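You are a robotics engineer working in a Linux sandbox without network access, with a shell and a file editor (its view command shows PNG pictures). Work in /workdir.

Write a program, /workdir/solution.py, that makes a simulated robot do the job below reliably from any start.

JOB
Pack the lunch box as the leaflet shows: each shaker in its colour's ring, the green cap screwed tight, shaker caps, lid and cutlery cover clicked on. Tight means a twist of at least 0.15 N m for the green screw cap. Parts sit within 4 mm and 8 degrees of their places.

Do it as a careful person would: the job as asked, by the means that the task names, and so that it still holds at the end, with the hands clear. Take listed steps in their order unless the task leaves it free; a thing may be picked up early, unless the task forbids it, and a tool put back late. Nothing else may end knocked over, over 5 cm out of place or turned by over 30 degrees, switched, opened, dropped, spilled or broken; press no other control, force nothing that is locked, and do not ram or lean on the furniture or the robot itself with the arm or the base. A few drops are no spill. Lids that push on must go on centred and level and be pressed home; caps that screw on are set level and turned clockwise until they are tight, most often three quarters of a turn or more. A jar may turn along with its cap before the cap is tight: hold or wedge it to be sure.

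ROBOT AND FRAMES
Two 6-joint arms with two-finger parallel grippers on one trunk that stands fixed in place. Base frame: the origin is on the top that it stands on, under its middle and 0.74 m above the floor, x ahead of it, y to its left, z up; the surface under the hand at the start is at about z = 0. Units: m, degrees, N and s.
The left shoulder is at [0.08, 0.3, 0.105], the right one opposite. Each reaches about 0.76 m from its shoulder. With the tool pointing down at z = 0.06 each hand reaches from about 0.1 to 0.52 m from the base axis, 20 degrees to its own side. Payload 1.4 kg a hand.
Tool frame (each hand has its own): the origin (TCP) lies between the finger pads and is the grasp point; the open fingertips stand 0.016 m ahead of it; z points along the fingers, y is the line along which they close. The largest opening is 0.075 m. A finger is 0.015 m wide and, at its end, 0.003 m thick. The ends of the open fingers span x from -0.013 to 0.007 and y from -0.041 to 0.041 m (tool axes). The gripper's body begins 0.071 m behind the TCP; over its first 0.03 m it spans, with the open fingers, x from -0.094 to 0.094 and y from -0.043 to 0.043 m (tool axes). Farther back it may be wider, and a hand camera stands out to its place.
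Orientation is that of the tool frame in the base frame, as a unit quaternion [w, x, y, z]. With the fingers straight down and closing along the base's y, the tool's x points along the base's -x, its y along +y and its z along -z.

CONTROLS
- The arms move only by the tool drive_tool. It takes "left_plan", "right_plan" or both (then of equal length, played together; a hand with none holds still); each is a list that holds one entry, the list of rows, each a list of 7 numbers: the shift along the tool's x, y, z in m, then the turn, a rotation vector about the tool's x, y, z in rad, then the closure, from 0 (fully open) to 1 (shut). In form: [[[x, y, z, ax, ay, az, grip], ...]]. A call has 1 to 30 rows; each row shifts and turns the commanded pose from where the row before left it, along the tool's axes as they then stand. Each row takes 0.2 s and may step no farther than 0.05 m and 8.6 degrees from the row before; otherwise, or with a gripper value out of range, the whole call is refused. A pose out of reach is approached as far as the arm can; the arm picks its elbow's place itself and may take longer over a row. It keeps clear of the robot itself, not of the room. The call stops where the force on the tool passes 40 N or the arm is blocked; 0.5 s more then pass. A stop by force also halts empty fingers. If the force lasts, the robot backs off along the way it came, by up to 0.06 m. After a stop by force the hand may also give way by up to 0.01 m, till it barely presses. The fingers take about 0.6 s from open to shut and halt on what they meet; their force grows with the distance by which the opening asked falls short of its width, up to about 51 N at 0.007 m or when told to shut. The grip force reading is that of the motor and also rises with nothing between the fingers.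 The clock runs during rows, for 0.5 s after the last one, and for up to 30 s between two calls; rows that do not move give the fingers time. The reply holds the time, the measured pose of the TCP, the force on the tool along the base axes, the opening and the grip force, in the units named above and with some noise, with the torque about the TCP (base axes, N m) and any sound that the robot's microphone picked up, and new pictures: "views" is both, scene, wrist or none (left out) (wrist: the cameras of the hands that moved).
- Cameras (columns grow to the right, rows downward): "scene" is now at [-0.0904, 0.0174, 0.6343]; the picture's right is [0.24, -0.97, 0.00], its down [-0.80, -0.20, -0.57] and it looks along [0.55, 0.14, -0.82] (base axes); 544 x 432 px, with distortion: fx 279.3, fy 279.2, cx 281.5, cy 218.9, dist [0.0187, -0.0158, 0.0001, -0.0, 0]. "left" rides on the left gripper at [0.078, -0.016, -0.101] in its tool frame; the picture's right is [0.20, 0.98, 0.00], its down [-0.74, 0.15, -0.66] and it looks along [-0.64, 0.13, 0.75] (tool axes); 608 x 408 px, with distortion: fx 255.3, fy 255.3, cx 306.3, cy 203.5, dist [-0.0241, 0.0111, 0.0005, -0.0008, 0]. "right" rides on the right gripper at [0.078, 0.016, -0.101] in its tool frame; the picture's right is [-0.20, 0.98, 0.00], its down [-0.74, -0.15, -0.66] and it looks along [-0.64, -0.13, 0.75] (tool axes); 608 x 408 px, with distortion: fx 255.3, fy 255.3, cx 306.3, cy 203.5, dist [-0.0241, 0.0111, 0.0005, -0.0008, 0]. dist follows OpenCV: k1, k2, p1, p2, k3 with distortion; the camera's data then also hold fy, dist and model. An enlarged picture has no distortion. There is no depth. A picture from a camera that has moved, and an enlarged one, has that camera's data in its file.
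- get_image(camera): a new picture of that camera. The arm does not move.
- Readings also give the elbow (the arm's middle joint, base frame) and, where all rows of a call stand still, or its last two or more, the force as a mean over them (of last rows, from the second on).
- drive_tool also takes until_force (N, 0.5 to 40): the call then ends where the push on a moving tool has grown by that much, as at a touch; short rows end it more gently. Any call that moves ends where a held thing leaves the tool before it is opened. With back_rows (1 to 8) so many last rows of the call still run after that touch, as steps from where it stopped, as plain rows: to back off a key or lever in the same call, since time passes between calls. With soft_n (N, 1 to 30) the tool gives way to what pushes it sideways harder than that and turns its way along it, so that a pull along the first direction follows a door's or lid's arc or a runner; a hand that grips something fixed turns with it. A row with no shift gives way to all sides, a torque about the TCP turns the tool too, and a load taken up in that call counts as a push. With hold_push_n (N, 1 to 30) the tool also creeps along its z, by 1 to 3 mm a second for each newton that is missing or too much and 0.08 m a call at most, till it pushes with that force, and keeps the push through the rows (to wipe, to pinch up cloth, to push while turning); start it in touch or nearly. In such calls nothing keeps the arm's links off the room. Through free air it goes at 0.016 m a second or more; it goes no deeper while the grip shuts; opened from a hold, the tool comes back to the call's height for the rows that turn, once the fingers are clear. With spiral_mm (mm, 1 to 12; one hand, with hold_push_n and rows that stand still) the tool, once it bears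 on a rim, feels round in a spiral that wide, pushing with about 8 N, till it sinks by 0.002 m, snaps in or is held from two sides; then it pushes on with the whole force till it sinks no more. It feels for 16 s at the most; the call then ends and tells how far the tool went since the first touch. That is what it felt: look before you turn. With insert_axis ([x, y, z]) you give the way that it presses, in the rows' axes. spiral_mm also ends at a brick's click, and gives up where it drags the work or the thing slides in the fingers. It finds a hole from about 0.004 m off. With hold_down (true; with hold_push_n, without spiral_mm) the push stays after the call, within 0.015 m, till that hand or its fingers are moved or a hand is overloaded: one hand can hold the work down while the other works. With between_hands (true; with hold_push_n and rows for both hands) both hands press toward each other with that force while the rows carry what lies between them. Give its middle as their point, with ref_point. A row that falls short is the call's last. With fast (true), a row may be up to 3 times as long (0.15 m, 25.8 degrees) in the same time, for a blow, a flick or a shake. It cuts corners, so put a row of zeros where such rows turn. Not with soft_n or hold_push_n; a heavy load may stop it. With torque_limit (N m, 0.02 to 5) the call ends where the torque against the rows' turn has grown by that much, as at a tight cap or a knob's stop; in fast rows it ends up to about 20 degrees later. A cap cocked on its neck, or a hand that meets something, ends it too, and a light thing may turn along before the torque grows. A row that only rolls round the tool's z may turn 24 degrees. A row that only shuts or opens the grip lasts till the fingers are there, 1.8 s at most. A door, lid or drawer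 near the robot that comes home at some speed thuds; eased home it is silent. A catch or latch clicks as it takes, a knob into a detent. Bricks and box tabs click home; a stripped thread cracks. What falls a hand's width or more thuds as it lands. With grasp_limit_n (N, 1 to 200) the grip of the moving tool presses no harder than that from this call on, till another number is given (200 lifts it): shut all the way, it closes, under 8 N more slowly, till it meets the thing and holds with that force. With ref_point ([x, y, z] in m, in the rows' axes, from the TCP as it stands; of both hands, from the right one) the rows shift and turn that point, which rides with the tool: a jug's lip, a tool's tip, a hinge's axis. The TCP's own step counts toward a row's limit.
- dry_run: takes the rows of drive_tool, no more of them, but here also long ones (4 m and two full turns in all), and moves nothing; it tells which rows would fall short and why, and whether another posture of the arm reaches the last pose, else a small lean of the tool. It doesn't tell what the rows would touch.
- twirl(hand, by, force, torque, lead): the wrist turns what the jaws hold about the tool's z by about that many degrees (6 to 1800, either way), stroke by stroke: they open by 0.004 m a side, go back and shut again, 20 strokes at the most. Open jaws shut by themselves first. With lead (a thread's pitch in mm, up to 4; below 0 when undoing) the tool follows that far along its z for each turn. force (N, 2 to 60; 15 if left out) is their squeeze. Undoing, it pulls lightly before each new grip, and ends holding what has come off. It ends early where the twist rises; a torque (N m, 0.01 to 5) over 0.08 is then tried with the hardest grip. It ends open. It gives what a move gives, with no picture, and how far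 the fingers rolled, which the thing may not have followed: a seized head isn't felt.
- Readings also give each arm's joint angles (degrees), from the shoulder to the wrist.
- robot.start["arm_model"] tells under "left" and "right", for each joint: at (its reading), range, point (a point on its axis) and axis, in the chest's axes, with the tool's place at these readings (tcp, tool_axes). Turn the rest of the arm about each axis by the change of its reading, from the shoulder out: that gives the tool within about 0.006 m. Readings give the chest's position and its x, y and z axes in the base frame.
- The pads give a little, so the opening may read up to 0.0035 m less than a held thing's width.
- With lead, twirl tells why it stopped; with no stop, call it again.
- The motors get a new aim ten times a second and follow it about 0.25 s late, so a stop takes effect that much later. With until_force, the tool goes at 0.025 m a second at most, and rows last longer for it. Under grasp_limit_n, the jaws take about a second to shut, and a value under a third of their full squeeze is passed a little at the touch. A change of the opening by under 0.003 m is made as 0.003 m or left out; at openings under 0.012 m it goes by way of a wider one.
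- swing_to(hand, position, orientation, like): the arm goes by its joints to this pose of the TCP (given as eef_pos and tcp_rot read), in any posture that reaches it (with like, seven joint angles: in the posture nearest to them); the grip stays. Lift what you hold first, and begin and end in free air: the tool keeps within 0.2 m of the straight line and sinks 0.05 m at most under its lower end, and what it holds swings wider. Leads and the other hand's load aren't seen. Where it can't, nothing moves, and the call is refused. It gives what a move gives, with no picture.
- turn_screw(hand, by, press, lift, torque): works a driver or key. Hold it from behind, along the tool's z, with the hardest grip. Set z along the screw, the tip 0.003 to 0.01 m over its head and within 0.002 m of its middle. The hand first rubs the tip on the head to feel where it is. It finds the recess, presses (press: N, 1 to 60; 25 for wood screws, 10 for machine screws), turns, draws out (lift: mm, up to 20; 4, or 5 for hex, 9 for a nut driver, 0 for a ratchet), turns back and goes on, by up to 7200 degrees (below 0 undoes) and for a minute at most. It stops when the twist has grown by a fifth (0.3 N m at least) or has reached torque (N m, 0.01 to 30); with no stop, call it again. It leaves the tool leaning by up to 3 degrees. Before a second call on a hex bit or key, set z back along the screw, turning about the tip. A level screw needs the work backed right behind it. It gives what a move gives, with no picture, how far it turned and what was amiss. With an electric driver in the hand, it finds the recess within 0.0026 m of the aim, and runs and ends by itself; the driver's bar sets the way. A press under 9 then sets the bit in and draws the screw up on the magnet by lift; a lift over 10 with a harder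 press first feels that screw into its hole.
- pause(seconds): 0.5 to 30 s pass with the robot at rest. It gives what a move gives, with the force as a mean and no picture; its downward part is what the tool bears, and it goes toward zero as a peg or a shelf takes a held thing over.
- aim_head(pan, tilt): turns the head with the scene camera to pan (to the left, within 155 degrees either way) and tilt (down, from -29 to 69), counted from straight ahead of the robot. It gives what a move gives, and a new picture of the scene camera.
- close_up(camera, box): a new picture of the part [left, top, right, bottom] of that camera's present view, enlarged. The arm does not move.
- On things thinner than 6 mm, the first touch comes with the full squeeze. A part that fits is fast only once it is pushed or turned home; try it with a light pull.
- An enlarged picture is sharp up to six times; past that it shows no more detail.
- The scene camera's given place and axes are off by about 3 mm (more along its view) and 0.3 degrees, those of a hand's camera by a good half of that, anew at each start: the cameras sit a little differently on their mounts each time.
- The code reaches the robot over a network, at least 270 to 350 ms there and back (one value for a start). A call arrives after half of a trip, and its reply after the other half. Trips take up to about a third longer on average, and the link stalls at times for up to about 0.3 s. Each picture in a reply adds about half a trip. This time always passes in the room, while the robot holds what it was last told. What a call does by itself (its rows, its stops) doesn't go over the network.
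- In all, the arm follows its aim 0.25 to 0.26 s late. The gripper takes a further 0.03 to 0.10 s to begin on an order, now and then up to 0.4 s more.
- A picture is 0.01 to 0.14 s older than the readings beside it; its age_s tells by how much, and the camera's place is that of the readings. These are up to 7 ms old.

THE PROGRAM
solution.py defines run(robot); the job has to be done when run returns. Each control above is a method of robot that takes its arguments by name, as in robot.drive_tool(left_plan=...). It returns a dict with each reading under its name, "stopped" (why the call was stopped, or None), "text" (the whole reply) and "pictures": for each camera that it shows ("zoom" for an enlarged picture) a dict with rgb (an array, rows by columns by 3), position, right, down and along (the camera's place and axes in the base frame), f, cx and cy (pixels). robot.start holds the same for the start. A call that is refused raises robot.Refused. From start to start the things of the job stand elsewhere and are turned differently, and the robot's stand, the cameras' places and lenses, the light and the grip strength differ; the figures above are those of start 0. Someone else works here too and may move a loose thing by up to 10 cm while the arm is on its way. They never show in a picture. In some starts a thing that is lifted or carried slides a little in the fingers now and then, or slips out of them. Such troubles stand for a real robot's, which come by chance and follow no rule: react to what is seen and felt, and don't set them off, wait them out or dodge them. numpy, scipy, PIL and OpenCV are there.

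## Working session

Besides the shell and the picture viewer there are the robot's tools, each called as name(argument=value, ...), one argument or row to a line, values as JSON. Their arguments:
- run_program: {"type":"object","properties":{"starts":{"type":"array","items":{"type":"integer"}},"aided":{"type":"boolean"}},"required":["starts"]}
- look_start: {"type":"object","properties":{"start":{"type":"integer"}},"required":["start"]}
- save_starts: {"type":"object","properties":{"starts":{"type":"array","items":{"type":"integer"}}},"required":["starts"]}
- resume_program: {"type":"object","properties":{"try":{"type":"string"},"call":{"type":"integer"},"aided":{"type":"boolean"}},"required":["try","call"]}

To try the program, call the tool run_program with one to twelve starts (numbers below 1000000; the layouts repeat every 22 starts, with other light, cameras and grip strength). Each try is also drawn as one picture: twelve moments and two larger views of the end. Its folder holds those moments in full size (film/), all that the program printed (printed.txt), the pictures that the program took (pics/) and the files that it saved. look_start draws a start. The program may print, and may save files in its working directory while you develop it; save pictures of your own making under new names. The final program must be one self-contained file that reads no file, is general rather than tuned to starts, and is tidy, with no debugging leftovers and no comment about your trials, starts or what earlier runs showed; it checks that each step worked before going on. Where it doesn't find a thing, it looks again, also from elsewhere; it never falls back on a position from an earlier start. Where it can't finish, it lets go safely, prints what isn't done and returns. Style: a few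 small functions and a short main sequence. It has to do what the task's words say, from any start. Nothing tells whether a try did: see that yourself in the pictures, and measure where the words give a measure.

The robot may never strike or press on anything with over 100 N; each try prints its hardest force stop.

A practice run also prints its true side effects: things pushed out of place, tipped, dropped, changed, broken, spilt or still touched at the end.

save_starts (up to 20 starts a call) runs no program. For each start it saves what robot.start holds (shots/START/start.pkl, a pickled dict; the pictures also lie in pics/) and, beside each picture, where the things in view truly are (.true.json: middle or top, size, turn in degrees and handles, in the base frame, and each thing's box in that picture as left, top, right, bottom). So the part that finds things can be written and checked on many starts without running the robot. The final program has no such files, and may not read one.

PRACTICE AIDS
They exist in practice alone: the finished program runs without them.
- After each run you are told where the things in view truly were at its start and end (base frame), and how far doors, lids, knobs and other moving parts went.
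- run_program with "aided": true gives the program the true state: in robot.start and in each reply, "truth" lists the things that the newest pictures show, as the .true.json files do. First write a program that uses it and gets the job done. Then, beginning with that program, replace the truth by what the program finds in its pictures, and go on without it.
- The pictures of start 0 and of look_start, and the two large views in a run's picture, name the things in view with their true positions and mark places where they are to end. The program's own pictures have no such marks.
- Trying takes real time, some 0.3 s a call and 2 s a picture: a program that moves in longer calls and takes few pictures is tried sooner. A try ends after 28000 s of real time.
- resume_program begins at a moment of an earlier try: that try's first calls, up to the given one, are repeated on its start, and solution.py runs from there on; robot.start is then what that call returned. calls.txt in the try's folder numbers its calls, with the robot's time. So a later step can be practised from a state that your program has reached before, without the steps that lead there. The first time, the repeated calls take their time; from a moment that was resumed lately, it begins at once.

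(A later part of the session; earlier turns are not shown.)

```bash
cd /workdir/src; cat j_calibrate.py k_plan.py m_job.py
```

```text
# ---------------------------------------------------------------- calibrating the arms

def in_sight(view, part, within=420):
    """Whether a view shows a part's middle from near by."""
    middle = part.pose[:3, 3] + (0, 0, part.kind.height / 2)
    return norm(middle - view.eye) < within and view.inside(view.pixels(middle), 15) and not view.hidden(middle)[0]


def perches(scene, arm, places):
    """Postures that are well clear of everything, each with the tool's pose and which of some places it has in sight."""
    points, margins = hand_points(arm.hand, WIDEST)
    found = []
    for joints in np.random.default_rng(0).uniform((-110, -10, 25, 35, 65, -100), (110, 70, 135, 85, 115, 100), (3500, 6)):
        tool = arm.tool(joints)
        local = carried(inv(tool @ arm.mount), places)
        seen = (abs(local[:, :2]) < local[:, 2:] * (1.0, 0.65)).all(1) & (norm(local, axis=1) < 380)
        if 95 < tool[2, 3] < 170 and lean(tool @ DOWN) < 40 and scene.beyond(tool[:3, 3]) < 30 and seen.sum() > 1 and crowding(joints, WIDEST) > 25:
            found.append((joints, tool, seen))
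    gaps = room(scene, [tool for _, tool, _ in found], points, margins + 20)
    return [perch for perch, gap in zip(found, gaps) if gap > 19]


def viewpoints(scene, arm, landmarks, count):
    """Some tool poses, as unlike as can be, that have many landmarks in sight."""
    worth = np.array([3 if part.kind.radius > 60 else 1 for part in landmarks])
    found = [(seen @ worth, joints, tool) for joints, tool, seen in perches(scene, arm, [part.pose[:3, 3] for part in landmarks])]
    chosen = [max(found, key=lambda item: item[0])]
    while len(chosen) < count:
        chosen.append(max(found, key=lambda item: min(item[0], 5) * min(norm((item[1] - other[1]) / (2, 1, 1.5, 1.5, 1, 3)) for other in chosen)))
    return [tool for _, _, tool in sorted(chosen, key=lambda item: item[1][0])]


def marks(view, part, at):
    """The points of a part that its fit pins down in a view, and their pixels: the middle, or the ends of a big one."""
    points = part.kind.solids[0].middle[None]
    if part.kind.radius > 60:
        points = Outline(view, part.kind.solids, at, most=100).points
        points = points[np.unique((points[:, :2] @ [[1, 1, -1, -1], [1, -1, 1, -1]]).argmax(0))] if len(points) else points
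    return [(view, part, point, pixel) for point, pixel in zip(points, view.pixels(carried(at, points)))]


def damped(miss, tolerance):
    """A miss that counts for less and less beyond a tolerance."""
    return np.sign(miss) * tolerance * np.sqrt(np.log1p((miss / tolerance) ** 2))


def adjust(arm, sightings):
    """Finds the arm's errors and the landmarks' places that best explain the sightings. Gives the typical miss."""
    views, parts = (list(dict.fromkeys(item[k] for item in sightings)) for k in (0, 1))
    of_view, of_part = ([among.index(item[k]) for item in sightings] for k, among in enumerate((views, parts)))
    points = np.array([part.pose[:3, :3] @ point for _, part, point, _ in sightings])
    places = np.array([part.pose[:3, 3] for part in parts])
    slopes = np.array([(pixel - view.centre) / view.focal for view, _, _, pixel in sightings])
    spread = np.r_[ERROR_SPREAD, np.ravel([(part.doubt, part.doubt, 3 if part.kind.soft else 0.2, 2) for part in parts])]
    sideways = np.r_[np.zeros(len(ERROR_SPREAD)), (1, 1, 0, 1) * len(parts)] > 0

    @lru_cache
    def cameras(errors):
        return inv([arm.camera(view.joints, np.array(errors)) for view in views])[of_view]

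    def misses(scaled, tolerance):
        errors, moves = np.split(scaled * spread, [len(ERROR_SPREAD)])
        moves = moves.reshape(-1, 4)
        turned = Rotation.from_euler('z', moves[of_part, 3], degrees=True).apply(points)
        placed = np.c_[turned + (places + moves[:, :3])[of_part], np.ones(len(points))]
        local = np.einsum('nij,nj->ni', cameras(tuple(USUAL_ERRORS + errors)), placed)
        seen = damped((local[:, :2] / local[:, 2:3] - slopes).ravel() / 0.0025, tolerance)
        return np.r_[seen, np.where(sideways, damped(scaled, tolerance), scaled)]

    scaled = np.zeros(len(spread))
    for tolerance in (12, 2):
        scaled = least_squares(misses, scaled, args=(tolerance,), max_nfev=20).x
    errors, moves = np.split(scaled * spread, [len(ERROR_SPREAD)])
    arm.errors = USUAL_ERRORS + errors
    for view in views:
        arm.place(view)
    return {part: shift(*move[:3]) @ part.pose @ turn(z=move[3]) for part, move in zip(parts, moves.reshape(-1, 4))}, np.median(abs(misses(scaled, 12)[:2 * len(points)]))


def find_fingers(arm, views):
    """Finds where the camera sits on the hand, from the open fingertips in its pictures."""
    views = [copy(view) for view in views]
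    for view in views:
        view.pose, view.screens = arm.stated_mount, []
    fit = Fit(views, FINGERTIPS, np.eye(4), (2, 2, 2.5, 0, 0, 0), 5, most=300)
    note(arm.hand, 'fingers', round(fit.score, 2), twist(fit.pose)[:3].round(1))
    arm.mount = inv(fit.pose) @ arm.stated_mount


def calibrate(scene, arm):
    """Looks at the things from many sides, and finds the errors of the arm that make all the pictures agree."""
    landmarks = [part for part in scene.parts.values() if part.known and part.kind.holds and 'divider' not in part.name]
    views = []
    for tool in viewpoints(scene, arm, landmarks, 12):
        with suppress(Trouble):
            travel(scene, arm, tool)
            views.append(arm.look())
    find_fingers(arm, views[::2])
    pairs = [(view, part) for view in map(arm.place, views) for part in landmarks if in_sight(view, part)]
    found = [(view, part, pick_out(scene, part, [view], 0, part.pose[:2, 3], 45)) for view, part in pairs]
    poses, miss = adjust(arm, [mark for view, part, at in found if at is not None for mark in marks(view, part, at)])
    for span in (6, 2.5):
        sightings = []
        for view, part in pairs:
            loose = (span, span, span, 1, 1, 1) if part.kind.radius > 60 else (span, span, 1, 0, 0, 2)
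            fit = Fit([view], part.kind.solids, poses.get(part, part.pose), loose, span, scene.bodies(part), most=250)
            if fit.score > 0.55:
                sightings += marks(view, part, fit.pose)
        poses, miss = adjust(arm, sightings)
        note(arm.hand, len(sightings), round(miss, 2), arm.errors.round(2))
    for part, at in poses.items():
        part.put(at)
        if len({view for view, seen, _, _ in sightings if seen is part}) > 2:
            part.doubt = 1.5
    orient(scene, views)
# ---------------------------------------------------------------- choosing how to hold things

# `grasp` is the tool's pose in the thing's frame. It leans by `tilt` along the jaws and by `sway` across them.
Hold = namedtuple('Hold', 'arm grasp width gape tilt sway')
STROKE = 30


def holds(scene, part, tilts=(0, 12, -12, 24, -24, 35, -35, 45, -45, -55), sways=None):
    """The ways to hold a part, each with its cost. A ball takes any lean, anything else is set askew by a sway."""
    (low, high), ball = part.kind.pads, part.kind is TOMATO
    for tilt, sway in product(tilts, sways or ((0, 13, -13) if ball else (0,))):
        axes = turn(y=-tilt) @ DOWN
        x, _, z = carried(axes, PAD).T
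        middle = x[z - z.min() < high - low].mean()
        if part.fallen:  # The fingertips have to stay above the table.
            middle = max(middle, x.max() + 2 - part.kind.half) if tilt > 0 else min(middle, x.min() - 2 + part.kind.half)
        pad = pose((0, 0, (low + high) / 2), (sway, 0, 0)) @ shift(-middle, 0, (low - high) / 2 - z.min())
        for (angle, along, across, width), arm in product(part.kind.holds, scene.arms):
            cost = (tilt / 15) ** 2 + (sway / (15 if ball else 7)) ** 2 + 5 * part.failures.count((arm.hand, tilt))
            gape = width + 5 + (0 if ball else abs(sway) / 2)
            yield cost, Hold(arm, turn(z=angle) @ shift(along, across) @ pad @ axes, width, gape, tilt, sway)


def headroom(scene, part, at):
    """How far a part has to rise from a pose to be clear over all that is near."""
    near = [other for other in scene.parts.values() if other is not part and other.known and other.kind is not LEAFLET
            and apart(other.pose, at) < other.kind.radius + part.kind.radius + 20]
    return max([other.pose[2, 3] + other.kind.height + 10 - at[2, 3] for other in near] + [part.kind.height - part.kind.pads[0] + 18, 30])


def way_in(kind):
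    """The poses, from its target, that a part goes through. A divider dips its near end in and pushes the box along by
    it, which leaves room for the far end."""
    return [shift(-kind.half - out, 0, up) @ turn(y=-np.degrees(dip / kind.half)) @ shift(kind.half)
            for out, up, dip in ((-6, 43.4, 12), (3.5, 29, 12), (8, 28, 1), (3, 6, 0)) if kind.thin]


def strain(part, hold, joints):
    """The cost of pressing a part on in a posture. The robot stops where the command leads the tool by about 140 mm,
    or where the command meets its guard."""
    hand, aim = hold.arm.hand, joints + hold.arm.lead(joints, 30)
    give = norm((tool_at(hand, aim) - tool_at(hand, joints))[:3, 3])
    return np.clip(give - 100, 0, 50) ** 2 / 60 + np.clip(5 - crowding(aim, hold.width), 0, 30) + (not part.kind.period) * (hold.tilt / 11) ** 2


def stance(scene, part, at, hold):
    """Of the tool poses for a hold on a part at a pose, the best: its cost and the pose."""
    rise = headroom(scene, part, at)
    pressed = part.kind in (BLACK_CAP, WHITE_CAP, GREEN_CAP, LID, COVER) and at[2, 3] > 25
    extras = [turn(z=-STROKE), turn(z=STROKE)] if part.kind is GREEN_CAP and pressed else way_in(part.kind)[:2]
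    options = []
    for spin in np.arange(0, 360, part.kind.period or 15):
        tool = at @ turn(z=spin) @ hold.grasp
        if ease(scene, hold.arm, tool, hold.gape) > 1:
            tools = [shift(z=up) @ tool for up in (0, 8, 20, rise)] + [at @ turn(z=spin) @ extra @ hold.grasp for extra in extras]
            spare = min(ease(scene, hold.arm, each, hold.gape) for each in (tool, *tools[3:]))
            if spare > 1:
                joints = hold.arm.solve(tool)
                options.append((max(2 - spare / 5, 0) ** 2 + (joints[5] / 150) ** 2 + (pressed and strain(part, hold, joints)), tools))
    if not options:
        return np.inf, None
    costs, tools = (np.array(column) for column in zip(*options))
    gaps = room(scene, np.concatenate(tools), *hand_points(hold.arm.hand, hold.gape), part).reshape(len(tools), -1).min(1)
    costs += np.maximum(8 - gaps, 0) ** 2 / 6 + np.maximum(1.5 - gaps, 0) ** 2 * 5
    return costs.min(), tools[costs.argmin(), 0]


def rated(scene, part, at, options):
    """Pairs of cost and hold, with the cost of a stance at a pose added; the best first."""
    options = [(cost + stance(scene, part, at, hold)[0], hold) for cost, hold in options]
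    return sorted((option for option in options if option[0] < 100), key=lambda option: option[0])


def free_spots(scene, part):
    """The poses on the table where a part would lie well clear of all others."""
    spots = np.array([pose((x, y, 0), (0, 0, angle)) for x in range(100, 520, 20) for y in range(-460, 720, 20)
                      for angle in np.arange(0, part.kind.period or 1, 30)])
    outline = part.kind.hem[:len(part.kind.hem) // 2]
    spots = spots[[scene.beyond(carried(spot, outline)).max() < 20 for spot in spots]]
    points = np.concatenate([outline * (share, share, 0) + (0, 0, 17) for share in (1, 0.65, 0.25)])
    gaps = [room(scene, batch, points, np.full(len(points), 16), part) for batch in np.array_split(spots, len(spots) // 100)]
    return spots[np.concatenate(gaps) > 0]


def stretch(arm, points, least, most):
    """How far some points lie nearer to an arm or farther from it than is handy."""
    distance = norm(points[..., :2] - foot(arm.hand)[:2], axis=-1)
    return np.maximum(least - distance, 0) + np.maximum(distance - most, 0)


def turn_round(scene, part):
    """A hold from above on a fallen part, and a spot to lay it on with its top toward that arm, which can then stand it up."""
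    spots = free_spots(scene, part)
    for _, hold in rated(scene, part, part.pose, holds(scene, part, (60, -70, 75, 90, -90, 105, -110, 125, -125)))[:3]:
        awkward = stretch(hold.arm, spots[:, :3, 3], 370, 430) + 0.1 * norm(spots[:, :2, 3] - part.pose[:2, 3], axis=1)
        for spot, veer in product(spots[np.argsort(awkward)[:40:4]], (0, 40, -40, 80, -80)):
            spot = spot @ turn(z=heading(foot(hold.arm.hand) - spot[:3, 3]) + veer) @ part.kind.toppled
            if stance(scene, part, spot, hold)[0] < 8 and rated(scene, part, spot, holds(scene, part, (45, -45))):
                return hold, spot
    raise Trouble(f'no hand can get at the {part.name}')


def plan(scene, part, target):
    """How to take a part to a target: the hold, if there is one, and the spot where it first has to be put down for
    another, if any."""
    takes, gives = (rated(scene, part, at, holds(scene, part)) for at in (part.steady, target))
    if not gives:
        raise Trouble(f'no hand can get at the place of the {part.name}')
    best = [(cost, hold, None) for cost, hold in rated(scene, part, target, takes)[:1]] or [(np.inf, None, None)]
    if part.fallen and (not takes or takes[0][0] > 40):
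        return turn_round(scene, part)
    if not takes and not part.kind.thin and part.kind not in (LID, COVER):
        takes = rated(scene, part, part.steady, holds(scene, part, sways=(14, -14, 26, -26)))
    if not takes:
        return None, None
    if best[0][0] > takes[0][0] + gives[0][0] + 8 and not part.kind.thin:
        spots = free_spots(scene, part)
        awkward = sum(stretch(each[0][1].arm, spots[:, :3, 3], 250, 370) for each in (takes, gives))
        for count, spot in enumerate(spots[np.argsort(awkward + 0.05 * norm(spots[:, :2, 3] - target[:2, 3], axis=1))[:1200:4]]):
            if count >= 15 and min(option[0] for option in best) < takes[0][0] + gives[0][0] + 18 + count / 3:
                break
            if (first := rated(scene, part, spot, takes[:4])) and (second := rated(scene, part, spot, gives[:4])):
                best.append((first[0][0] + second[0][0] + 8, first[0][1], spot))
    cost, hold, spot = min(best, key=lambda option: option[0])
    note('plan', part.name, round(cost, 1), hold and (hold.arm.hand, hold.tilt + hold.sway / 100), None if spot is None else twist(spot)[[0, 1, 5]].round(), round(takes[0][0], 1), round(gives[0][0], 1))
    return hold, spot
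# ---------------------------------------------------------------- the job

# What goes where, in the leaflet's order: the part, its base, its pose on the base, and how it is made fast.
Step = namedtuple('Step', 'part base offset finish')
STEPS = [
    Step('long divider', 'box', shift(z=FLOOR), seat),
    Step('short divider', 'box', pose((0, 0, FLOOR), (0, 0, 90)), seat),
    Step('frittata 1', 'box', shift(-81.5, -ROW, FLOOR), rest),
    Step('frittata 2', 'box', shift(-30.5, -ROW, FLOOR), rest),
    Step('ice pack', 'box', shift(-55.75, ROW, FLOOR), rest),
    *(Step(f'tomato {k + 1}', 'box', shift(x, -ROW, FLOOR), rest) for k, x in enumerate(SEATS_X)),
    Step('pepper shaker', 'box', shift(PEPPER_X, ROW, FLOOR), seat),
    Step('salt shaker', 'box', shift(SALT_X, ROW, FLOOR), seat),
    Step('pot', 'box', shift(POT_X, ROW, FLOOR), seat),
    Step('black cap', 'pepper shaker', shift(z=36), click),
    Step('white cap', 'salt shaker', shift(z=36), click),
    Step('green cap', 'pot', shift(z=34), screw),
    Step('lid', 'box', shift(z=34), click),
    Step('spoon', 'lid', shift(0, 13.3, 25), rest),
    Step('fork', 'lid', shift(0, -13.3, 25), rest),
    Step('cover', 'lid', shift(z=32.5), click),
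]


def get_ready(scene):
    """Finds the things, and measures the arms' errors on them."""
    survey(scene, scene.parts.values(), [PARKED])
    scene.stake_out()
    scene['box'].period = 180
    for arm in scene.arms:
        calibrate(scene, arm)
    with suppress(Trouble):
        seek(scene, scene.loose())


def inspect(scene, base):
    """Looks from the head whether what lies loose in a base is still in its place, and closer where it seems not to be."""
    for arm in scene.arms:
        stow(scene, arm, PARKED)
    view, = head_view(scene, heading(base.pose[:, 3] - HEAD), lambda whole: [whole.crop(base.hem)])
    before, base.doubt = base.pose, 5
    moved = locate(scene, base, view) > 15
    doubtful = [step for step in STEPS if step.base == base.name and step.finish is rest and measure(scene, step, [view])[1]]
    base.put(base.pose if moved else before)
    base.doubt = 7 if moved else 2
    for step in doubtful:
        verify(scene, step)


def bring(scene, step):
    """Gets a part into a hand that can take it to its place, by way of the table if it needs another hold."""
    part, base = scene[step.part], scene[step.base]
    for _ in range(5):
        hold, spot = plan(scene, part, base.pose @ step.offset)
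        if hold is None or part.kind in (LID, COVER) and part.failures and stretch(hold.arm, part.pose[:, 3], 0, 480):
            draw_near(scene, part)
            continue
        if part.kind in (LID, COVER) and spot is None:  # In the hand it will hide most of its base.
            locate(scene, base, look_at(scene, hold.arm, base, poise(scene, part, base.pose @ step.offset, hold)[1]))
        fetch(scene, part, hold)
        if spot is None:
            return
        set_down(scene, part, spot)
    raise Trouble(f'the {part.name} needs too many holds')


def pack(scene, step):
    """Takes one part to its place."""
    part, base = scene[step.part], scene[step.base]
    if part.carrier not in scene.arms:
        if part.kind in (LID, COVER):
            inspect(scene, base)
        elif base.kind is BOX:
            make_room(scene, np.array([each.offset[:3, 3] for each in STEPS if each.base == 'box' and each.part not in scene.done]))
        bring(scene, step)
    insert(scene, part, step)
    let_go(scene, part, base)
    part.put(part.like(base.pose @ step.offset), base)
    scene.done.add(part.name)
    if part.kind is LID:
        part.put(base.pose @ step.offset)
        base.put(base.pose, part)
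    elif step.finish in (rest, seat):
        part.lookout = inv(base.pose) @ part.hold.arm.tool(part.hold.arm.goal)
        verify(scene, step)


def work(scene):
    """Does the steps in their order, each again after trouble, till all are done or one has failed too often."""
    troubles = []
    while (step := next((step for step in STEPS if step.part not in scene.done), None)) and troubles.count(step.part) < 10:
        note('---', step.part, '#', scene.robot.n)
        for arm in scene.arms:
            arm.aim = None
        try:
            free_hands(scene, scene[step.part].kind.thin and troubles.count(step.part) % 4 < 3 and scene[step.part])
            seek(scene, [scene[step.base].root, scene[step.part]])
            pack(scene, step)
            scene.robot.mark(scene, step)
        except Exception as trouble:
            note(*[] if isinstance(trouble, Trouble) else [__import__('traceback').format_exc()])
            print('Trouble:', trouble)
            troubles.append(step.part)


def finish(scene):
    """Empties the hands, takes them clear, and tells what is left."""
    for _ in range(3):
        try:
            free_hands(scene)
            for arm in scene.arms:
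                stow(scene, arm)
            break
        except Exception as trouble:
            print('Trouble:', trouble)
    left = [step.part for step in STEPS if step.part not in scene.done]
    print('Not done: ' + ', '.join(left) if left else 'The lunch box is packed.')


def run(robot):
    scene = Scene(robot)
    try:
        get_ready(scene)
        work(scene)
    except Exception as trouble:
        print('Trouble:', trouble)
    finish(scene)
```

```bash
cd /workdir/src; sed -n 1,345p l_moves.py
```

```text
# ---------------------------------------------------------------- keeping track of things

def refit(scene, part, view, loose, span, pivot=None):
    """Fits a part to a picture; the box together with its dividers."""
    riders = [other for other in scene.parts.values() if other.carrier is part and other.kind.thin]
    solids = part.kind.solids + [Solid('white', carried(rider.offset, rider.kind.solids[0].points)) for rider in riders]
    return Fit([view], solids, part.pose, loose, span, scene.bodies(part, *riders), pivot, 1500 if part.kind.radius > 70 else 500)


def freedom(part, sideways):
    """How far a part that lies by itself may be from where it is thought to be."""
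    if part.fallen:
        return 4, sideways, sideways, 8, 2, 0
    height = 10 if part.adrift else 2.5 if part.kind.soft else 1.2
    tilt = 0 if part.kind is TOMATO else 4 if part.adrift or part.kind is FRITTATA else 0.3 if part.kind.period else 0
    return sideways, sideways, height, tilt, tilt, 3 if part.kind.period else 0


def locate(scene, part, view):
    """Finds a part in a picture, where it was or else round about, and first what it rides on. Gives how far it was off."""
    expected, root, last = part.pose, part.root, part.root.pose
    fit = refit(scene, root, view, freedom(root, 2 * root.doubt), max(2 + 2 * root.doubt, 10 if root.kind in (BOX, LID) else 6))
    if fit.score < 0.7:  # In an unusual posture the arm misjudges its height.
        wide = refit(scene, root, view, np.maximum(freedom(root, 7), (0, 0, 6, 0, 0, 0)), 12)
        note('  wide', root.name, round(fit.score, 2), round(wide.score, 2), twist(inv(root.pose) @ wide.pose).round(1))
        fit = wide if wide.score > fit.score + 0.12 else fit
    if fit.score < (0.85 if root.adrift else 0.65) and (at := pick_out(scene, root, [view], 0, root.pose[:2, 3], 140)) is not None:
        note('  search', root.name, round(fit.score, 2), fit.count, twist(inv(root.pose) @ at).round(1))
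        root.put(at)
        fit = max(fit, refit(scene, root, view, freedom(root, 3), 4), key=lambda each: each.score)
    if fit.score < (0.48 if apart(fit.pose, last) < 8 else 0.62) or fit.count < 25:
        note('  lost', root.name, round(fit.score, 2), fit.count)
        root.put(last)
        root.ghosts.append(last)
        root.lose()
        raise Trouble(f'the {root.name} is not where it was')
    root.put(fit.pose)
    root.doubt = 1.5
    note('  locate', root.name, round(fit.score, 2), fit.count, twist(inv(expected) @ part.pose).round(1))
    if part is not root:
        part.put(refit(scene, part, view, (0.5, 0.5, 0.3, 0, 0, 0), 2).pose, part.carrier)
    return norm((part.pose - expected)[:3, 3])


def keep_up(scene, view):
    """Follows the loose things in a picture that someone has moved."""
    for part in scene.loose():
        if part.known and not part.kind.thin and in_sight(view, part, 300):
            fit = refit(scene, part, view, freedom(part, 2 * part.doubt), 2 + 2 * part.doubt)
            if fit.score < 0.35 and fit.count > 25 and (at := pick_out(scene, part, [view], SURE, part.pose[:2, 3], 120)) is not None:
                note('  moved', part.name, round(fit.score, 2), twist(inv(part.pose) @ at).round(1))
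                part.put(at)
                part.doubt = 3


def check_hold(scene, part):
    """Finds how a part lies in the fingers. Gives whether the picture bears that out."""
    arm, kind = part.carrier, part.kind
    view = arm.look(part.hem if kind.radius < 70 else None)
    tilts = (1, 2, 1) if kind.height > 20 or kind.period else (0, 0, 0)
    loose = (2.5, 0.8, 0, 0, 0, 0) if kind is TOMATO else (2.5, 0.8, 2.5, *tilts)
    fit = refit(scene, part, view, loose, 5, arm.pose)
    if fit.score < 0.7:
        wide = refit(scene, part, view, np.multiply(loose, (3, 1, 3, 1, 4, 1)), 12, arm.pose)
        fit = wide if wide.score > max(fit.score + 0.2, 0.65) else fit
    if not kind.period and not kind.soft and norm(fit.pose[:3, 3] - view.eye) < norm(part.pose[:3, 3] - view.eye) - 1:
        fit = refit(scene, part, view, (2.5, 0.8, 0.3, *tilts), 5, arm.pose @ turn(y=-38))  # Nothing slides toward the camera.
    scene.robot.keep(view, part, fit)
    note('  in hand', part.name, round(fit.score, 2), fit.count, twist(inv(arm.pose) @ fit.pose @ inv(part.offset)).round(1))
    if fit.score > 0.45:
        part.put(fit.pose, arm)
    return fit.score > 0.45 or kind is TOMATO


def slid(part):
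    """How far along a held part the fingers are from where its hold has them."""
    return inv(part.offset)[0, 3] - part.hold.grasp[0, 3]


def sight_along(scene, part):
    """Finds a held divider by its top edge and near end. Gives whether its line is as it was, as it isn't after a slide."""
    arm, before, fits = part.carrier, part.pose, []
    corner = np.array([-part.kind.half, 0, part.kind.height])
    view = arm.look(carried(before, corner + [(x, 0, z) for x in (-12, 45) for z in (0, -36)]))
    for along in (0, 14, -14, 28, 42):
        if not fits or fits[-1].score < 0.8:
            part.put(before @ shift(x=along), arm)
            for loose, span in (((0, 1, 0, 0.3, 0, 0.5), 4), ((6, 0, 0, 0, 0, 0), 12), ((1, 0.5, 0, 0.3, 0, 0.5), 3)):
                fit = refit(scene, part, view, loose, span, before @ shift(*part.hold.grasp[:3, 3]))
                part.put(fit.pose, arm)
            fits.append(fit)
    fit = max(fits, key=lambda each: each.score)
    part.put(fit.pose if fit.score > 0.6 else before, arm)
    along, aside, _ = carried(inv(before) @ fit.pose, corner) - corner
    scene.robot.keep(view, part, fit, before)
    note('  along', part.name, round(fit.score, 2), fit.count, round(along, 2), round(aside, 2), twist(inv(before) @ fit.pose).round(1), [round(each.score, 2) for each in fits])
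    return fit.score > 0.6 and abs(aside) < 0.5 and abs(slid(part)) < 12


def blur(scene, arm, part, tool):
    """How loosely a picture taken with the tool at this pose would pin a part down."""
    view, held = copy(arm.frame), held_by(scene, arm)
    view.pose = tool @ arm.mount
    view.screens = hand_bodies(tool, arm.opening) + ([(held.kind.solids, tool @ held.offset)] if held else [])
    outline = Outline(view, part.kind.solids[:1], part.pose, most=150)
    if outline.coloured.sum() < 15:
        return np.inf
    slope = outline.misses(part.pose)[1][outline.coloured]
    doubt = np.diag(inv(slope.T @ slope * min(20 / len(slope), 0.5) + np.diag([0.1, 0.1, 1, 5, 5, 1])))
    return np.sqrt(doubt[0] + doubt[1] + doubt[5] * np.radians(part.kind.radius) ** 2 * bool(part.kind.period))


def look_at(scene, arm, part, above, onward=SINK):
    """A picture of a part from a pose over it, or from the best pose near by if that one shows it badly."""
    best, middle = (blur(scene, arm, part, above) if ease(scene, arm, above, arm.gape) > 0 else np.inf, above), level(above)
    note('  blur', part.name, round(best[0], 2))
    if best[0] > (1 if part.kind.thin else 1.7):
        attitudes = [inv(middle) @ above] + [turn(x=180)] * (not held_by(scene, arm))
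        tools = [middle @ turn(z=spin) @ shift(*aside) @ attitude for attitude in attitudes for spin in (0, 40, -40, 80, -80)
                 for aside in product((0, -50, 60, 150), (0, 70, -70, 150, -150), (15, 70))]
        gaps = room(scene, tools, *outfit(scene, arm), held_by(scene, arm))
        options = [(blur(scene, arm, part, tool) + norm(twist(inv(above) @ tool)) / 500, tool)
                   for tool, gap in zip(tools, gaps) if gap > 10 and ease(scene, arm, tool, arm.gape) > 3]
        best = min([best, *options], key=lambda option: option[0])
        note('  side view', round(best[0], 2), twist(inv(middle) @ best[1] @ inv(above) @ middle).round())
    travel(scene, arm, best[1], onward=onward)
    view = arm.look()
    keep_up(scene, view)
    return view


def shown(scene, view, places):
    """Which of some places a picture shows."""
    view = copy(view)
    view.screens = [*view.screens, *scene.bodies(), (STAND, np.eye(4))]
    return view.inside(view.pixels(places)) & ~view.hidden(places)


def comb(scene, parts, views):
    """Looks the table over from the hands till some parts are found, first where no picture shows it yet."""
    places = np.array([(x, y, 8) for x in range(-110, 700, 25) for y in range(-900, 1000, 25)])
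    places = places[(scene.beyond(places) < 120) & within_reach(places) & vacant(scene.bodies(), places)]
    worth = np.where(np.any([shown(scene, view, places) for view in views], 0), 1.0, 40.0)
    options = [(arm, tool, seen) for arm in scene.arms for _, tool, seen in perches(scene, arm, places)]
    for _ in range(min(len(options), 16)):
        arm, tool, seen = options.pop(np.argmax([seen @ worth for _, _, seen in options]))
        with suppress(Trouble):
            arm.closure = 0.0
            travel(scene, arm, tool)
        views.append(arm.look())
        worth *= np.where(shown(scene, views[-1], places), 0.4, 1) * np.where(seen, 0.6, 1)
        find(scene, parts, views[-1:], SURE, views[-1].eye[:2], 400)
        note('  comb', arm.hand, tool[:3, 3].round(), (worth > 5).sum(), [part.known for part in parts if not part.known or len(parts) < 3])
        if all(part.known for part in parts):
            return


def seek(scene, parts):
    """Finds those of some parts that are missing: from the head, with the arms in two postures, then from the hands.
    A find that isn't clear counts only when there is no better one."""
    def missing():
        return [part for part in parts if not part.known]

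    views = survey(scene, missing(), [PARKED, TUCKED]) if missing() else []
    if missing():
        comb(scene, missing(), views)
    find(scene, parts, views, -0.1, *scene.zone)
    if missing():
        raise Trouble('not found: ' + ', '.join(part.name for part in missing()))


# ---------------------------------------------------------------- picking up and putting down

def poise(scene, part, at, hold):
    """The tool's pose for a hold on a part at a pose, and the pose clear above that."""
    cost, tool = stance(scene, part, at, hold)
    if cost > 130:
        raise Trouble(f'the {hold.arm.hand} hand cannot get there with the {part.name}')
    return tool, shift(z=headroom(scene, part, at)) @ tool


def widest(scene, part, hold, tool):
    """The opening that leaves the fingers most play between a part and what is round it."""
    def play(opening):
        gap = room(scene, [tool, shift(z=12) @ tool], *hand_points(hold.arm.hand, opening), part).min()
        return min(gap + 2.5, (opening - hold.width) / 2) + 0.03 * opening

    return max(np.minimum(hold.gape + np.arange(0, 13, 2), WIDEST), key=play)


def approach(scene, part, hold):
    """Brings the open hand over a part, following it if it has been moved. Gives the tool's pose for the grip."""
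    arm, off = hold.arm, np.inf
    for _ in range(6):
        tool, above = poise(scene, part, part.steady, hold)
        if off > 15:
            arm.closure = 1 - min(hold.gape + 25, WIDEST) / WIDEST
            off = locate(scene, part, look_at(scene, arm, part, above))
            continue
        arm.closure = 1 - widest(scene, part, hold, tool) / WIDEST
        travel(scene, arm, above, 1.5)
        if part.kind.thin or blur(scene, arm, part, arm.pose) > 3:
            return tool
        before = part.steady
        off = locate(scene, part, arm.look(part.hem if part.kind.radius < 70 else None))
        if off < 3:
            return part.steady @ inv(before) @ tool
    raise Trouble(f'the {part.name} does not keep its place')


def has(hold):
    """Whether the fingers feel something that fits a hold."""
    return hold.arm.clench > 0.7 and hold.arm.opening > max(hold.width - 4.5, 1.2)


def attach(scene, part, hold, tool):
    """Counts a part as held, by fingers that were to close at the pose `tool`."""
    miss = inv(hold.arm.pose) @ tool
    part.carrier, part.offset, part.hold, part.adrift = hold.arm, shift(miss[0, 3], 0, miss[2, 3]) @ inv(hold.grasp), hold, False
    if part.kind.thin:
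        sight_along(scene, part)


def clasp(part, hold):
    """Shuts the fingers on a part. On a soft one they are sent no farther than its width, as a step begun in touch would
    bruise it. They pass that width by more or less, so they open and try again till they feel enough."""
    if not part.kind.soft:
        return hold.arm.grip(0, part.kind.force)
    for count in range(13):
        hold.arm.grip(hold.width - 0.7 * max(count - 8, 0), part.kind.force)
        note('  clasp', count, round(hold.arm.opening, 1), hold.arm.clench)
        if hold.arm.clench > max((part.kind is FRITTATA) * (3 - 0.2 * count), 1.5):
            return
        hold.arm.grip(hold.gape + (3, 1, 0)[count % 3], part.kind.force)


def take(scene, part, hold):
    """Takes hold of a part where it lies."""
    arm = hold.arm
    part.failures.append((arm.hand, hold.tilt))
    tool = approach(scene, part, hold)
    down = arm.settle(tool, part.kind.soft) < 4.5
    if down:
        arm.relax()
        clasp(part, hold)
    note('  grasp', part.name, twist(inv(tool) @ arm.pose).round(1), 'opening', round(arm.opening, 1), hold.width, arm.clench)
    if not down or not has(hold) or arm.opening > hold.width + (4 if part.kind is FRITTATA else 2.5) + abs(hold.sway) / 2:
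        arm.relax()
        arm.grip(max(hold.gape + 4, arm.opening))
        arm.slide(shift(z=headroom(scene, part, part.pose)) @ tool)
        raise Trouble(f'the fingers missed the {part.name}')
    part.failures.pop()
    part.origin = part.pose if part.fallen else level(part.pose)
    attach(scene, part, hold, tool)


def fetch(scene, part, hold):
    """Picks a part up and lifts it clear."""
    take(scene, part, hold)
    hold.arm.slide(shift(z=headroom(scene, part, part.pose)) @ hold.arm.tool(hold.arm.goal))
    if not has(hold):
        raise Trouble(f'the {part.name} has slipped out')


def let_go(scene, part, carrier=None):
    """Opens the fingers a little and draws them up."""
    arm = part.carrier
    arm.relax()
    part.put(part.pose, carrier)
    arm.grip(part.hold.gape, part.kind.force)
    arm.slide(shift(z=headroom(scene, part, part.pose)) @ arm.tool(arm.goal))


def set_down(scene, part, spot):
    """Puts a held part down."""
    arm = part.carrier
    tool, above = poise(scene, part, spot, part.hold)
    travel(scene, arm, above, 0.8 if part.kind.thin else np.inf)
    if not part.hold.sway and not part.kind.thin:
        check_hold(scene, part)
    tool = tool @ inv(part.hold.grasp) @ inv(part.offset)
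    arm.settle(tool, part.kind.soft)
    let_go(scene, part)
    part.put(spot if part.fallen else level(part.pose, spot[2, 3]))
    part.doubt = 3


def regrip(scene, part):
    """Stands a divider that has slid in the fingers on the table, which sets it level, and takes it anew."""
    arm, hold = part.carrier, part.hold
    spots = sorted(free_spots(scene, part), key=lambda spot: stretch(arm, spot[:3, 3], 250, 370) + 0.1 * apart(spot, part.pose))
    if not spots:
        raise Trouble(f'there is no room to take the {part.name} anew')
    tool, above = poise(scene, part, min(spots[:40], key=lambda spot: stance(scene, part, spot, hold)[0]), hold)
    note('  regrip', twist(tool @ inv(hold.grasp)).round())
    arm.slide(shift(z=35) @ arm.tool(arm.goal))
    down = tool @ inv(hold.grasp) @ shift(x=slid(part)) @ hold.grasp
    travel(scene, arm, shift(z=85) @ down)
    arm.slide(shift(z=-3) @ down, 4)
    arm.relax()
    arm.grip(13)
    arm.settle(tool)
    arm.grip(0, part.kind.force)
    if not has(hold):
        raise Trouble(f'the {part.name} has fallen over')
    attach(scene, part, hold, tool)
    arm.slide(above)


def free_hands(scene, but=None):
    """After trouble: puts back what a hand still holds, and gives up as lost what it doesn't hold any more."""
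    for arm in scene.arms:
        if part := held_by(scene, arm):
            arm.relax()
            if not has(part.hold):
                part.lose(0)
                arm.grip(WIDEST)
            elif part is not but:
                set_down(scene, part, part.origin)


def draw_near(scene, part):
    """Draws a part that no hand can take toward the nearer arm, with the shut fingertips pressing on the edge of its top."""
    arm = min(scene.arms, key=lambda each: norm(part.pose[:3, 3] - foot(each.hand)))
    top, options = np.maximum(part.kind.solids[0].points.max(0) - (14, 12, 0), 0), []
    spots = carried(part.pose, [top * (i, j, 1) for i, j in product((-1, 0, 1), repeat=2) if i or j])
    for spot in sorted(spots, key=lambda each: norm(each - foot(arm.hand)))[:4]:
        outward = heading(spot - foot(arm.hand))
        for tilt, roll, veer, far in product((25, 35, 45, 52, 58), (0, 90, -90), (0, 20, -20, 40, -40), (110, 75, 45)):
            tool = pose(spot, (0, 0, outward)) @ turn(y=-tilt) @ DOWN @ pose((0, 0, -16), (0, 0, roll))
            pull = turn(z=outward + veer) @ shift(x=-far) @ turn(z=-outward - veer)
            tools = [shift(z=35) @ tool, shift(z=-4) @ tool, pull @ tool]
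            if min(ease(scene, arm, each, 0) for each in tools) > 2:
                gap = min(room(scene, tools, *hand_points(arm.hand, 0), part).min(),
                          room(scene, [pull @ part.pose @ shift(z=3)], part.kind.hem * (1, 1, 0), np.full(len(part.kind.hem), 2), part)[0])
                tried = sum(norm(twist(inv(old) @ tools[0])) < 20 for old in part.pulls)
                lever = abs(np.cross(pull[:3, 3], spot - part.pose[:3, 3])[2]) / far
                cost = tilt / 10 + abs(veer) / 20 - far / 15 + lever / 20 + 2 * max(8 - gap, 0) + 3 * tried
                options += [(cost, tools[0], pull)] * bool(gap > 1)
    if not options or part.kind.thin or part.kind.height > part.kind.radius:
        part.ghosts += [part.pose] if part.doubt > 5 else []
        part.lose()
        raise Trouble(f'no hand can get at the {part.name}')
    _, above, pull = min(options, key=lambda option: option[0])
    before = level(part.pose)
```

```bash
cd /workdir/src; sed -n 345,600p l_moves.py
```

```text
    before = level(part.pose)
    note('draw', _, arm.solve(above).round(), above[:3, 3].round(), pull[:2, 3].round())
    if locate(scene, part, look_at(scene, arm, part, above)) < 15:
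        above = level(part.pose) @ inv(before) @ above
        arm.grip(0, 50)
        travel(scene, arm, above, 3)
        arm.slide(shift(z=-35) @ above, 4)
        arm.press(6)
        arm.slide(pull @ arm.tool(arm.goal), 6)
        arm.relax()
        arm.slide(shift(z=40) @ arm.tool(arm.goal))
        part.put(pull @ part.pose)
        part.failures.clear()
        part.pulls.append(above)
        locate(scene, part, look_at(scene, arm, part, arm.tool(arm.goal)))


def shove_plan(scene, cost):
    """A hold on the box and a pose to slide it to by that hold, where it costs clearly less than now; or None."""
    box = scene['box']
    inside = [part for part in scene.parts.values() if part.root is box]
    start, takes = level(box.pose, 0), rated(scene, box, level(box.pose, 0), holds(scene, box))
    moves = np.array(list(product(range(-108, 109, 12), range(-108, 109, 12), range(-100, 101, 10))))
    moves = moves[norm(moves[:, :2], axis=1) < 115]
    costs = cost(np.array([start @ pose((x, y, 0), (0, 0, angle)) for x, y, angle in moves])) + 0.1 * norm(moves, axis=1)
    rim = np.concatenate([np.c_[BOX.solids[0].rim(80)[0], np.full(80, z)] for z in (5, 16)])
    least = min(room(scene, [start], rim, np.zeros(len(rim)), *inside)[0], 8) - 1
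    for x, y, angle in moves[np.argsort(costs)[:(costs < 0.7 * cost(start[None])[0]).sum()]]:
        way = np.array([start @ pose((share * x, share * y, 0), (0, 0, share * angle)) for share in np.linspace(1, 0, 9)])
        if all(room(scene, part, rim, np.zeros(len(rim)), *inside).min() > gap for part, gap in ((way[:1], 12), (way, least))):
            for _, hold in takes[:8]:
                tools = way @ hold.grasp
                if min(ease(scene, hold.arm, tool, hold.gape) for tool in [shift(z=35) @ tools[0], *tools]) > 2 and \
                        room(scene, tools, *hand_points(hold.arm.hand, hold.gape), *inside).min() > 5:
                    return hold, way[0]


def make_room(scene, places):
    """Slides the box by its wall, if places in it lie too near an arm's foot or too far from both."""
    box = scene['box']

    def awkward(poses):
        points = places @ poses[:, :3, :3].transpose(0, 2, 1) + poses[:, None, :3, 3]
        return np.min([stretch(arm, points, 190, 400) for arm in scene.arms], 0).max(1)

    if awkward(box.pose[None])[0] > 28 and (found := shove_plan(scene, awkward)):
        (hold, end), start = found, box.pose
        note('room', twist(inv(start) @ end).round(), awkward(np.array([start, end])).round(), hold.arm.hand, hold.tilt)
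        take(scene, box, hold)
        try:
            if apart(box.pose, start) < 10:
                way = twist(inv(level(box.pose)) @ level(end, box.pose[2, 3] + 0.5))
                hold.arm.follow([hold.arm.solve(level(box.pose) @ pose(share * way[:3], share * way[3:]) @ inv(box.offset))
                                 for share in np.linspace(0, 1, 40)[1:]])
        finally:
            let_go(scene, box)
        box.put(level(box.pose, 0))
        box.doubt = 3


# ---------------------------------------------------------------- fitting parts

UNGUIDED = (FRITTATA, ICE_PACK)  # No ring, seat or groove leads these to their places.


def slant(part, target):
    """The direction in which a part goes in at first."""
    return target[:3, :3] @ (-6.6 * part.kind.thin, 0, -10)


def aim_at(scene, part, step):
    """Carries a part over its place and measures both. Gives the part's target, turned as suits the hand."""
    arm, base = part.carrier, scene[step.base]
    for _ in range(4):
        tool, above = poise(scene, part, base.pose @ step.offset, part.hold)
        offset = inv(base.pose) @ tool @ inv(part.hold.grasp)
        view = look_at(scene, arm, base.root, above, slant(part, base.pose @ offset))
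        if not has(part.hold) or not part.kind.thin and not check_hold(scene, part):
            raise Trouble(f'the {part.name} has slipped in the fingers')
        before = base.pose
        off = locate(scene, base, view)
        if part.kind in (LID, COVER) and off < 5:
            base.put(before)
        if off < 15:
            if not part.kind.thin or sight_along(scene, part):
                return base.pose @ offset
            regrip(scene, part)
    raise Trouble(f'the {part.name} cannot be lined up with the {base.name}')


def proud(part, target):
    """How high a held part stands above its target."""
    return part.pose[2, 3] - target[2, 3]


def rest(scene, part, target):
    """Whether a part is down, or the fingertips are if they stand out beneath it."""
    return proud(part, target) + min(carried(inv(part.offset), PAD)[:, 2].min(), 0) < 4.5


def seat(scene, part, target):
    """Presses a part into its slots or its ring. On the ring's rim it feels for the way in."""
    arm = part.carrier
    if proud(part, target) > 4 and not part.kind.thin:
        arm.feel()
        note('  felt', twist(inv(target) @ part.pose).round(1))
        check_hold(scene, part)
    for force in (6, 12):
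        if proud(part, target) > 1:
            arm.press(force)
    return proud(part, target) < 4 and lean(part.pose) < 8


def push_home(part, target):
    """Presses a part harder and harder, unless it stands on a rim. Gives whether it has snapped."""
    arm = part.carrier
    with suppress(Trouble):
        for force in (8, 14, 20, 26, 31, 36, 42):
            if arm.snapped or not -12 < proud(part, target) < (12 if force == 8 else 4.5):
                break
            arm.press(force)
            note('  press', force, twist(inv(target) @ part.pose).round(1), arm.load)
    return arm.snapped


def click(scene, part, target):
    """Presses a part on till it snaps. If it doesn't, the hand feels for the way in and presses again."""
    if not push_home(part, target):
        part.carrier.relax()
        if proud(part, target) < 12:
            part.carrier.feel()
            note('  felt', twist(inv(target) @ part.pose).round(1))
    return push_home(part, target)


def stroke(part, target, grasp, force):
    """Turns a held cap once under a push, and takes a new grip for the next turn. Gives the torque that it took."""
    arm, torque = part.carrier, 0
    with suppress(Trouble):
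        arm.press(force)
        arm.slide(target @ turn(z=-STROKE) @ grasp, 4)
        torque = arm.torque
        note('  turn', force, arm.torque, round(twist(arm.pose @ inv(arm.tool(arm.goal)))[5], 2), twist(inv(target) @ part.pose).round(1), arm.robot.last[arm.hand + '_contact_force'])
    return torque


def screw(scene, part, target):
    """Screws a cap on in short strokes, pressing so that its pot stays put, till the wrist feels that it is tight."""
    arm, torques = part.carrier, [0, 0]
    arm.press(5)
    if proud(part, target) > 8:
        return False
    grasp = shift(z=1.5) @ inv(level(part.pose)) @ arm.pose
    for count in range(18):
        torques.append(stroke(part, target, grasp, 26 if torques[-1] > 0.12 or count > 11 else 14))
        if min(torques[-2:]) > 0.13 and torques[-1] > 0.28 or min(torques[-4:]) > 0.16:
            return True
        arm.relax()
        arm.grip(part.hold.width + 7)
        arm.slide(target @ turn(z=STROKE) @ grasp, 8)
        arm.grip(0, part.kind.force)
    return False


def lower(part, tools):
    """Takes the tool that holds a part through some poses and toward the last. Gives whether it wasn't held up on the way."""
    arm = part.carrier
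    for tool in tools[:-1]:
        arm.slide(tool, 3)
        note('    at', twist(inv(tool) @ arm.pose).round(1))
        if arm.pose[2, 3] > tool[2, 3] + 9:
            return False
    arm.settle(tools[-1], part.kind.soft)
    return True


def astray(scene, step):
    """How far a picture shows a part that is down but still held to lie beside its place, if nothing guides it there."""
    part, base = scene[step.part], scene[step.base]
    if part.kind in UNGUIDED:
        view = part.carrier.look()
        box = refit(scene, base, view, freedom(base, 2), 9)
        place = box.pose @ step.offset
        fit = Fit([view], part.kind.solids, shift(z=0.3 - proud(part, place)) @ part.pose, (2, 2, 0.6, 1.5, 1.5, 2), 6, scene.bodies(part))
        note('  astray', round(box.score, 2), round(fit.score, 2), twist(inv(place) @ fit.pose)[:3].round(1), twist(inv(base.pose) @ box.pose).round(1))
        if min(box.score, fit.score) > 0.6:
            return (fit.pose - place)[:2, 3]
    return np.zeros(2)


def insert(scene, part, step):
    """Lowers a held part into its place and makes it fast. Tries again where it catches on a rim or lands beside it."""
    arm, trim = part.carrier, np.zeros(2)
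    for attempt, nudge in enumerate((0, 0, 1.4, -1.4)):
        target = shift(*trim) @ aim_at(scene, part, step) @ shift(y=nudge * (part.kind.thin or part.kind in (SPOON, FORK)))
        tools = [target @ offset @ inv(part.offset) for offset in (*way_in(part.kind), shift())]
        above = shift(z=max(target[2, 3] + headroom(scene, part, target) - (tools[0] @ part.offset)[2, 3], 0)) @ tools[0]
        travel(scene, arm, above, 0.8, slant(part, target))
        arm.snapped = False
        if lower(part, tools) and step.finish(scene, part, target):
            note('  down', twist(inv(target) @ part.pose).round(1), twist(inv(scene[step.base].pose @ step.offset) @ part.pose)[:3].round(1))
            off = astray(scene, step)
            if norm(off) < (2.1, 2.6, np.inf, np.inf)[attempt]:
                return
            trim = 0.8 * (trim + (part.pose - target)[:2, 3] - off)
        note('  caught', twist(inv(target) @ part.pose).round(1))
        arm.relax()
        arm.slide(above)
        scene[step.base].root.doubt = 4
        if part.kind.thin:
            regrip(scene, part)
    part.failures.append((arm.hand, part.hold.tilt))
    raise Trouble(f'the {part.name} does not go into its place')


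def measure(scene, step, views):
    """Where the clearest of some pictures shows a part that has been put in, and whether that is off its place."""
    part, base = scene[step.part], scene[step.base]
    loose = np.array([2.5, 2.5, 1, 2, 2, 4]) * (1, 1, 1, part.kind is not TOMATO, part.kind is not TOMATO, part.kind.period > 0)
    at, score = part.pose, None
    for view in views:
        guess = at if score and score > 0.6 else part.pose
        flat, free = (Fit([view], part.kind.solids, guess, loose * (1, 1, play, play, play, 1), span, scene.bodies(part))
                      for play, span in ((0.25, 4.5), (1, 8)))
        fit = free if free.score > flat.score + 0.07 else flat  # A shaded end can pass for a raised one.
        if fit.count >= 25 and (score is None or fit.score > score - 0.05):
            at, score = fit.pose, fit.score
    place = part.like(base.pose @ step.offset)
    at = shift(z=max(place[2, 3] - at[2, 3], 0)) @ at
    off = twist(inv(place) @ at)
    note('  verify', part.name, score and round(score, 2), fit.count, off.round(1), twist(inv(base.pose @ step.offset) @ at)[:2].round(1))
    far, askew = (3.1, 6.5) if part.kind in UNGUIDED else (4.6, 8)
    return at, score is not None and (score < 0.35 or norm(off[:2]) > far or off[2] > 3.8 or norm(off[3:]) > askew)


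def verify(scene, step):
    """Looks at a part with the hand that put it in, and counts it as loose again if it isn't in its place."""
    part, base = scene[step.part], scene[step.base]
    view = look_at(scene, part.hold.arm, part, base.pose @ part.lookout)
    locate(scene, base, view)
    at, amiss = measure(scene, step, [view])
    if amiss:
        at, amiss = measure(scene, step, [view, part.hold.arm.look(part.hem)])
    if amiss:
        scene.done.discard(part.name)
        part.put(at)
        part.adrift, part.doubt = proud(part, base.pose @ step.offset) > 2.5 or lean(at) > 3, 4
        raise Trouble(f'the {part.name} does not sit right')
    if step.finish is rest:
        part.put(level(at, (base.pose @ step.offset)[2, 3]), base)
```

```bash
cd /workdir; for s in 20 108 64 86 42; do echo == $s; grep -n 'comb\|survey\|^left [0-9]\|^right [0-9]' runs/046_start$s/log.txt | cut -c1-130 | head -8; done; ls runs/046_start20/pics | head -60 | tr '\n' ' '
```

```text
== 20
2:left 79 0.64 [ 8.02  0.3  -3.48 -0.6  -0.41 -0.14  1.89 -1.16  0.09  0.05  0.42  0.08  0.23 -0.97 -0.18 -0.33 -0.01]
3:left 79 0.6 [ 8.22  0.52 -3.25 -0.59 -0.44 -0.05  1.85 -1.17  0.08  0.05  0.48  0.01  0.27 -1.08 -0.14 -0.3  -0.01]
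5:right 51 0.33 [-8.52 -2.55  0.6  -0.11  0.53 -1.6  -1.93 -0.77  2.54  0.06  0.3  -1.43 -0.39 -1.17  0.17  0.03  0.02]
6:right 52 0.37 [-8.74 -2.79  0.38 -0.06  0.52 -1.6  -1.97 -0.66  2.6   0.06  0.32 -1.05 -0.67 -0.82  0.09 -0.05  0.03]
7:  comb left [294. 441. 101.] 67 [False]
8:  comb left [539. 615. 168.] 67 [False]
9:  comb left [486. 667. 146.] 56 [False]
10:  comb left [109. 699.  95.] 50 [False]
== 108
2:left 87 0.68 [ 6.14 -1.67 -3.73 -0.33 -0.81 -0.21  1.88 -1.21  0.02  0.07  0.43 -0.05  0.51  0.4  -0.24 -0.08 -0.01]
3:left 87 0.59 [ 6.57 -1.29 -3.95 -0.29 -0.86 -0.17  1.93 -1.2   0.09  0.07  0.48 -0.24  0.57  0.1  -0.16 -0.04 -0.01]
5:right 52 0.41 [-13.06  -3.32  -1.14  -0.43   0.35  -1.55  -1.84  -0.66   2.51   0.05   0.39  -0.87  -0.14  -0.94   0.07  -0.14  
6:right 52 0.41 [-12.87  -3.37  -1.28  -0.43   0.27  -1.51  -1.88  -0.69   2.5    0.06   0.38  -0.82  -0.22  -0.8    0.06  -0.16  
7:  comb left [293. 438. 100.] 72 [False]
8:  comb left [486. 663. 145.] 68 [False]
9:  comb left [226. 751. 105.] 60 [False]
10:  comb left [355. 356. 116.] 59 [False]
== 64
2:left 90 0.61 [ 7.37 -1.52 -2.81 -0.41 -0.87 -0.06  1.74 -1.21 -0.11  0.08  0.46 -0.67  0.63 -0.45 -0.07 -0.24 -0.01]
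3:left 91 0.62 [ 7.5  -1.38 -3.23 -0.41 -0.84 -0.21  1.89 -1.21 -0.15  0.08  0.47 -0.59  0.67 -0.42 -0.02 -0.29 -0.01]
5:right 55 0.37 [-10.91  -3.23  -2.82  -0.34   0.62  -1.53  -1.67  -0.59   2.81   0.03   0.32  -0.64   0.38  -1.37  -0.06   0.05  
6:right 56 0.39 [-10.16  -2.95  -3.2   -0.35   0.4   -1.4   -1.71  -0.68   2.82   0.04   0.3   -0.7    0.41  -1.25  -0.03   0.04  
7:  comb left [293. 439. 101.] 78 [False]
8:  comb left [486. 664. 144.] 75 [False]
9:  comb left [355. 356. 117.] 70 [False]
10:  comb left [226. 752. 105.] 66 [False]
== 86
2:left 76 0.56 [10.74  4.23 -3.26 -0.72 -0.66 -0.21  1.87 -1.33 -0.22  0.06  0.37 -0.49  0.13 -1.1   0.22 -0.18 -0.  ]
3:left 76 0.53 [10.7   4.3  -3.19 -0.71 -0.66 -0.18  1.88 -1.33 -0.2   0.06  0.4  -0.63  0.1  -1.21  0.24 -0.09 -0.  ]
5:right 50 0.41 [-8.51 -1.28 -2.11 -0.22  0.42 -1.58 -2.07 -0.63  2.59  0.04  0.43 -1.37  0.83 -0.83 -0.06 -0.11 -0.  ]
6:right 51 0.42 [-8.06 -1.23 -2.88 -0.2   0.35 -1.53 -2.07 -0.63  2.61  0.04  0.39 -1.4   0.66 -0.67 -0.1  -0.11  0.  ]
7:  comb left [297. 446. 102.] 69 [False]
8:  comb left [228. 758. 107.] 69 [False]
9:  comb left [359. 364. 118.] 68 [False]
10:  comb left [116. 690. 100.] 61 [False]
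== 42
2:left 82 0.64 [17.12  8.47 -1.81 -0.47  0.01 -0.76  2.11 -1.2  -0.3   0.05  0.48  0.53  0.77  0.34  0.2  -0.09 -0.01]
3:left 82 0.59 [17.19  8.51 -1.62 -0.47  0.02 -0.7   2.07 -1.21 -0.31  0.04  0.47  0.42  0.87  0.2   0.22 -0.06 -0.02]
5:right 55 0.37 [-2.76  3.06 -1.92 -0.4   0.6  -1.61 -2.18 -0.7   2.63  0.03  0.31 -0.6  -0.22 -0.73 -0.07 -0.09  0.02]
6:right 55 0.41 [-2.66  3.12 -1.72 -0.4   0.59 -1.53 -2.2  -0.71  2.63  0.03  0.31 -0.62 -0.22 -0.59 -0.07 -0.1   0.02]
7:  comb left [496. 674. 145.] 73 [False]
8:  comb left [367. 367. 119.] 71 [False]
9:  comb left [238. 456. 111.] 71 [False]
10:  comb left [235. 763. 106.] 70 [False]
000_left.json 000_left.png 000_right.json 000_right.png 000_scene.json 000_scene.png 009_scene.json 009_scene.png 010_zoom.json 010_zoom.png 011_zoom.json 011_zoom.png 012_scene.json 012_scene.png 013_zoom.json 013_zoom.png 014_zoom.json 014_zoom.png 015_scene.json 015_scene.png 016_zoom.json 016_zoom.png 017_zoom.json 017_zoom.png 018_scene.json 018_scene.png 019_zoom.json 019_zoom.png 020_zoom.json 020_zoom.png 021_scene.json 021_scene.png 022_zoom.json 022_zoom.png 023_zoom.json 023_zoom.png 024_scene.json 024_scene.png 025_zoom.json 025_zoom.png 026_zoom.json 026_zoom.png 037_left.json 037_left.png 040_left.json 040_left.png 043_left.json 043_left.png 046_left.json 046_left.png 049_left.json 049_left.png 051_left.json 051_left.png 054_left.json 054_left.png 058_left.json 058_left.png 061_left.json 061_left.png 
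```

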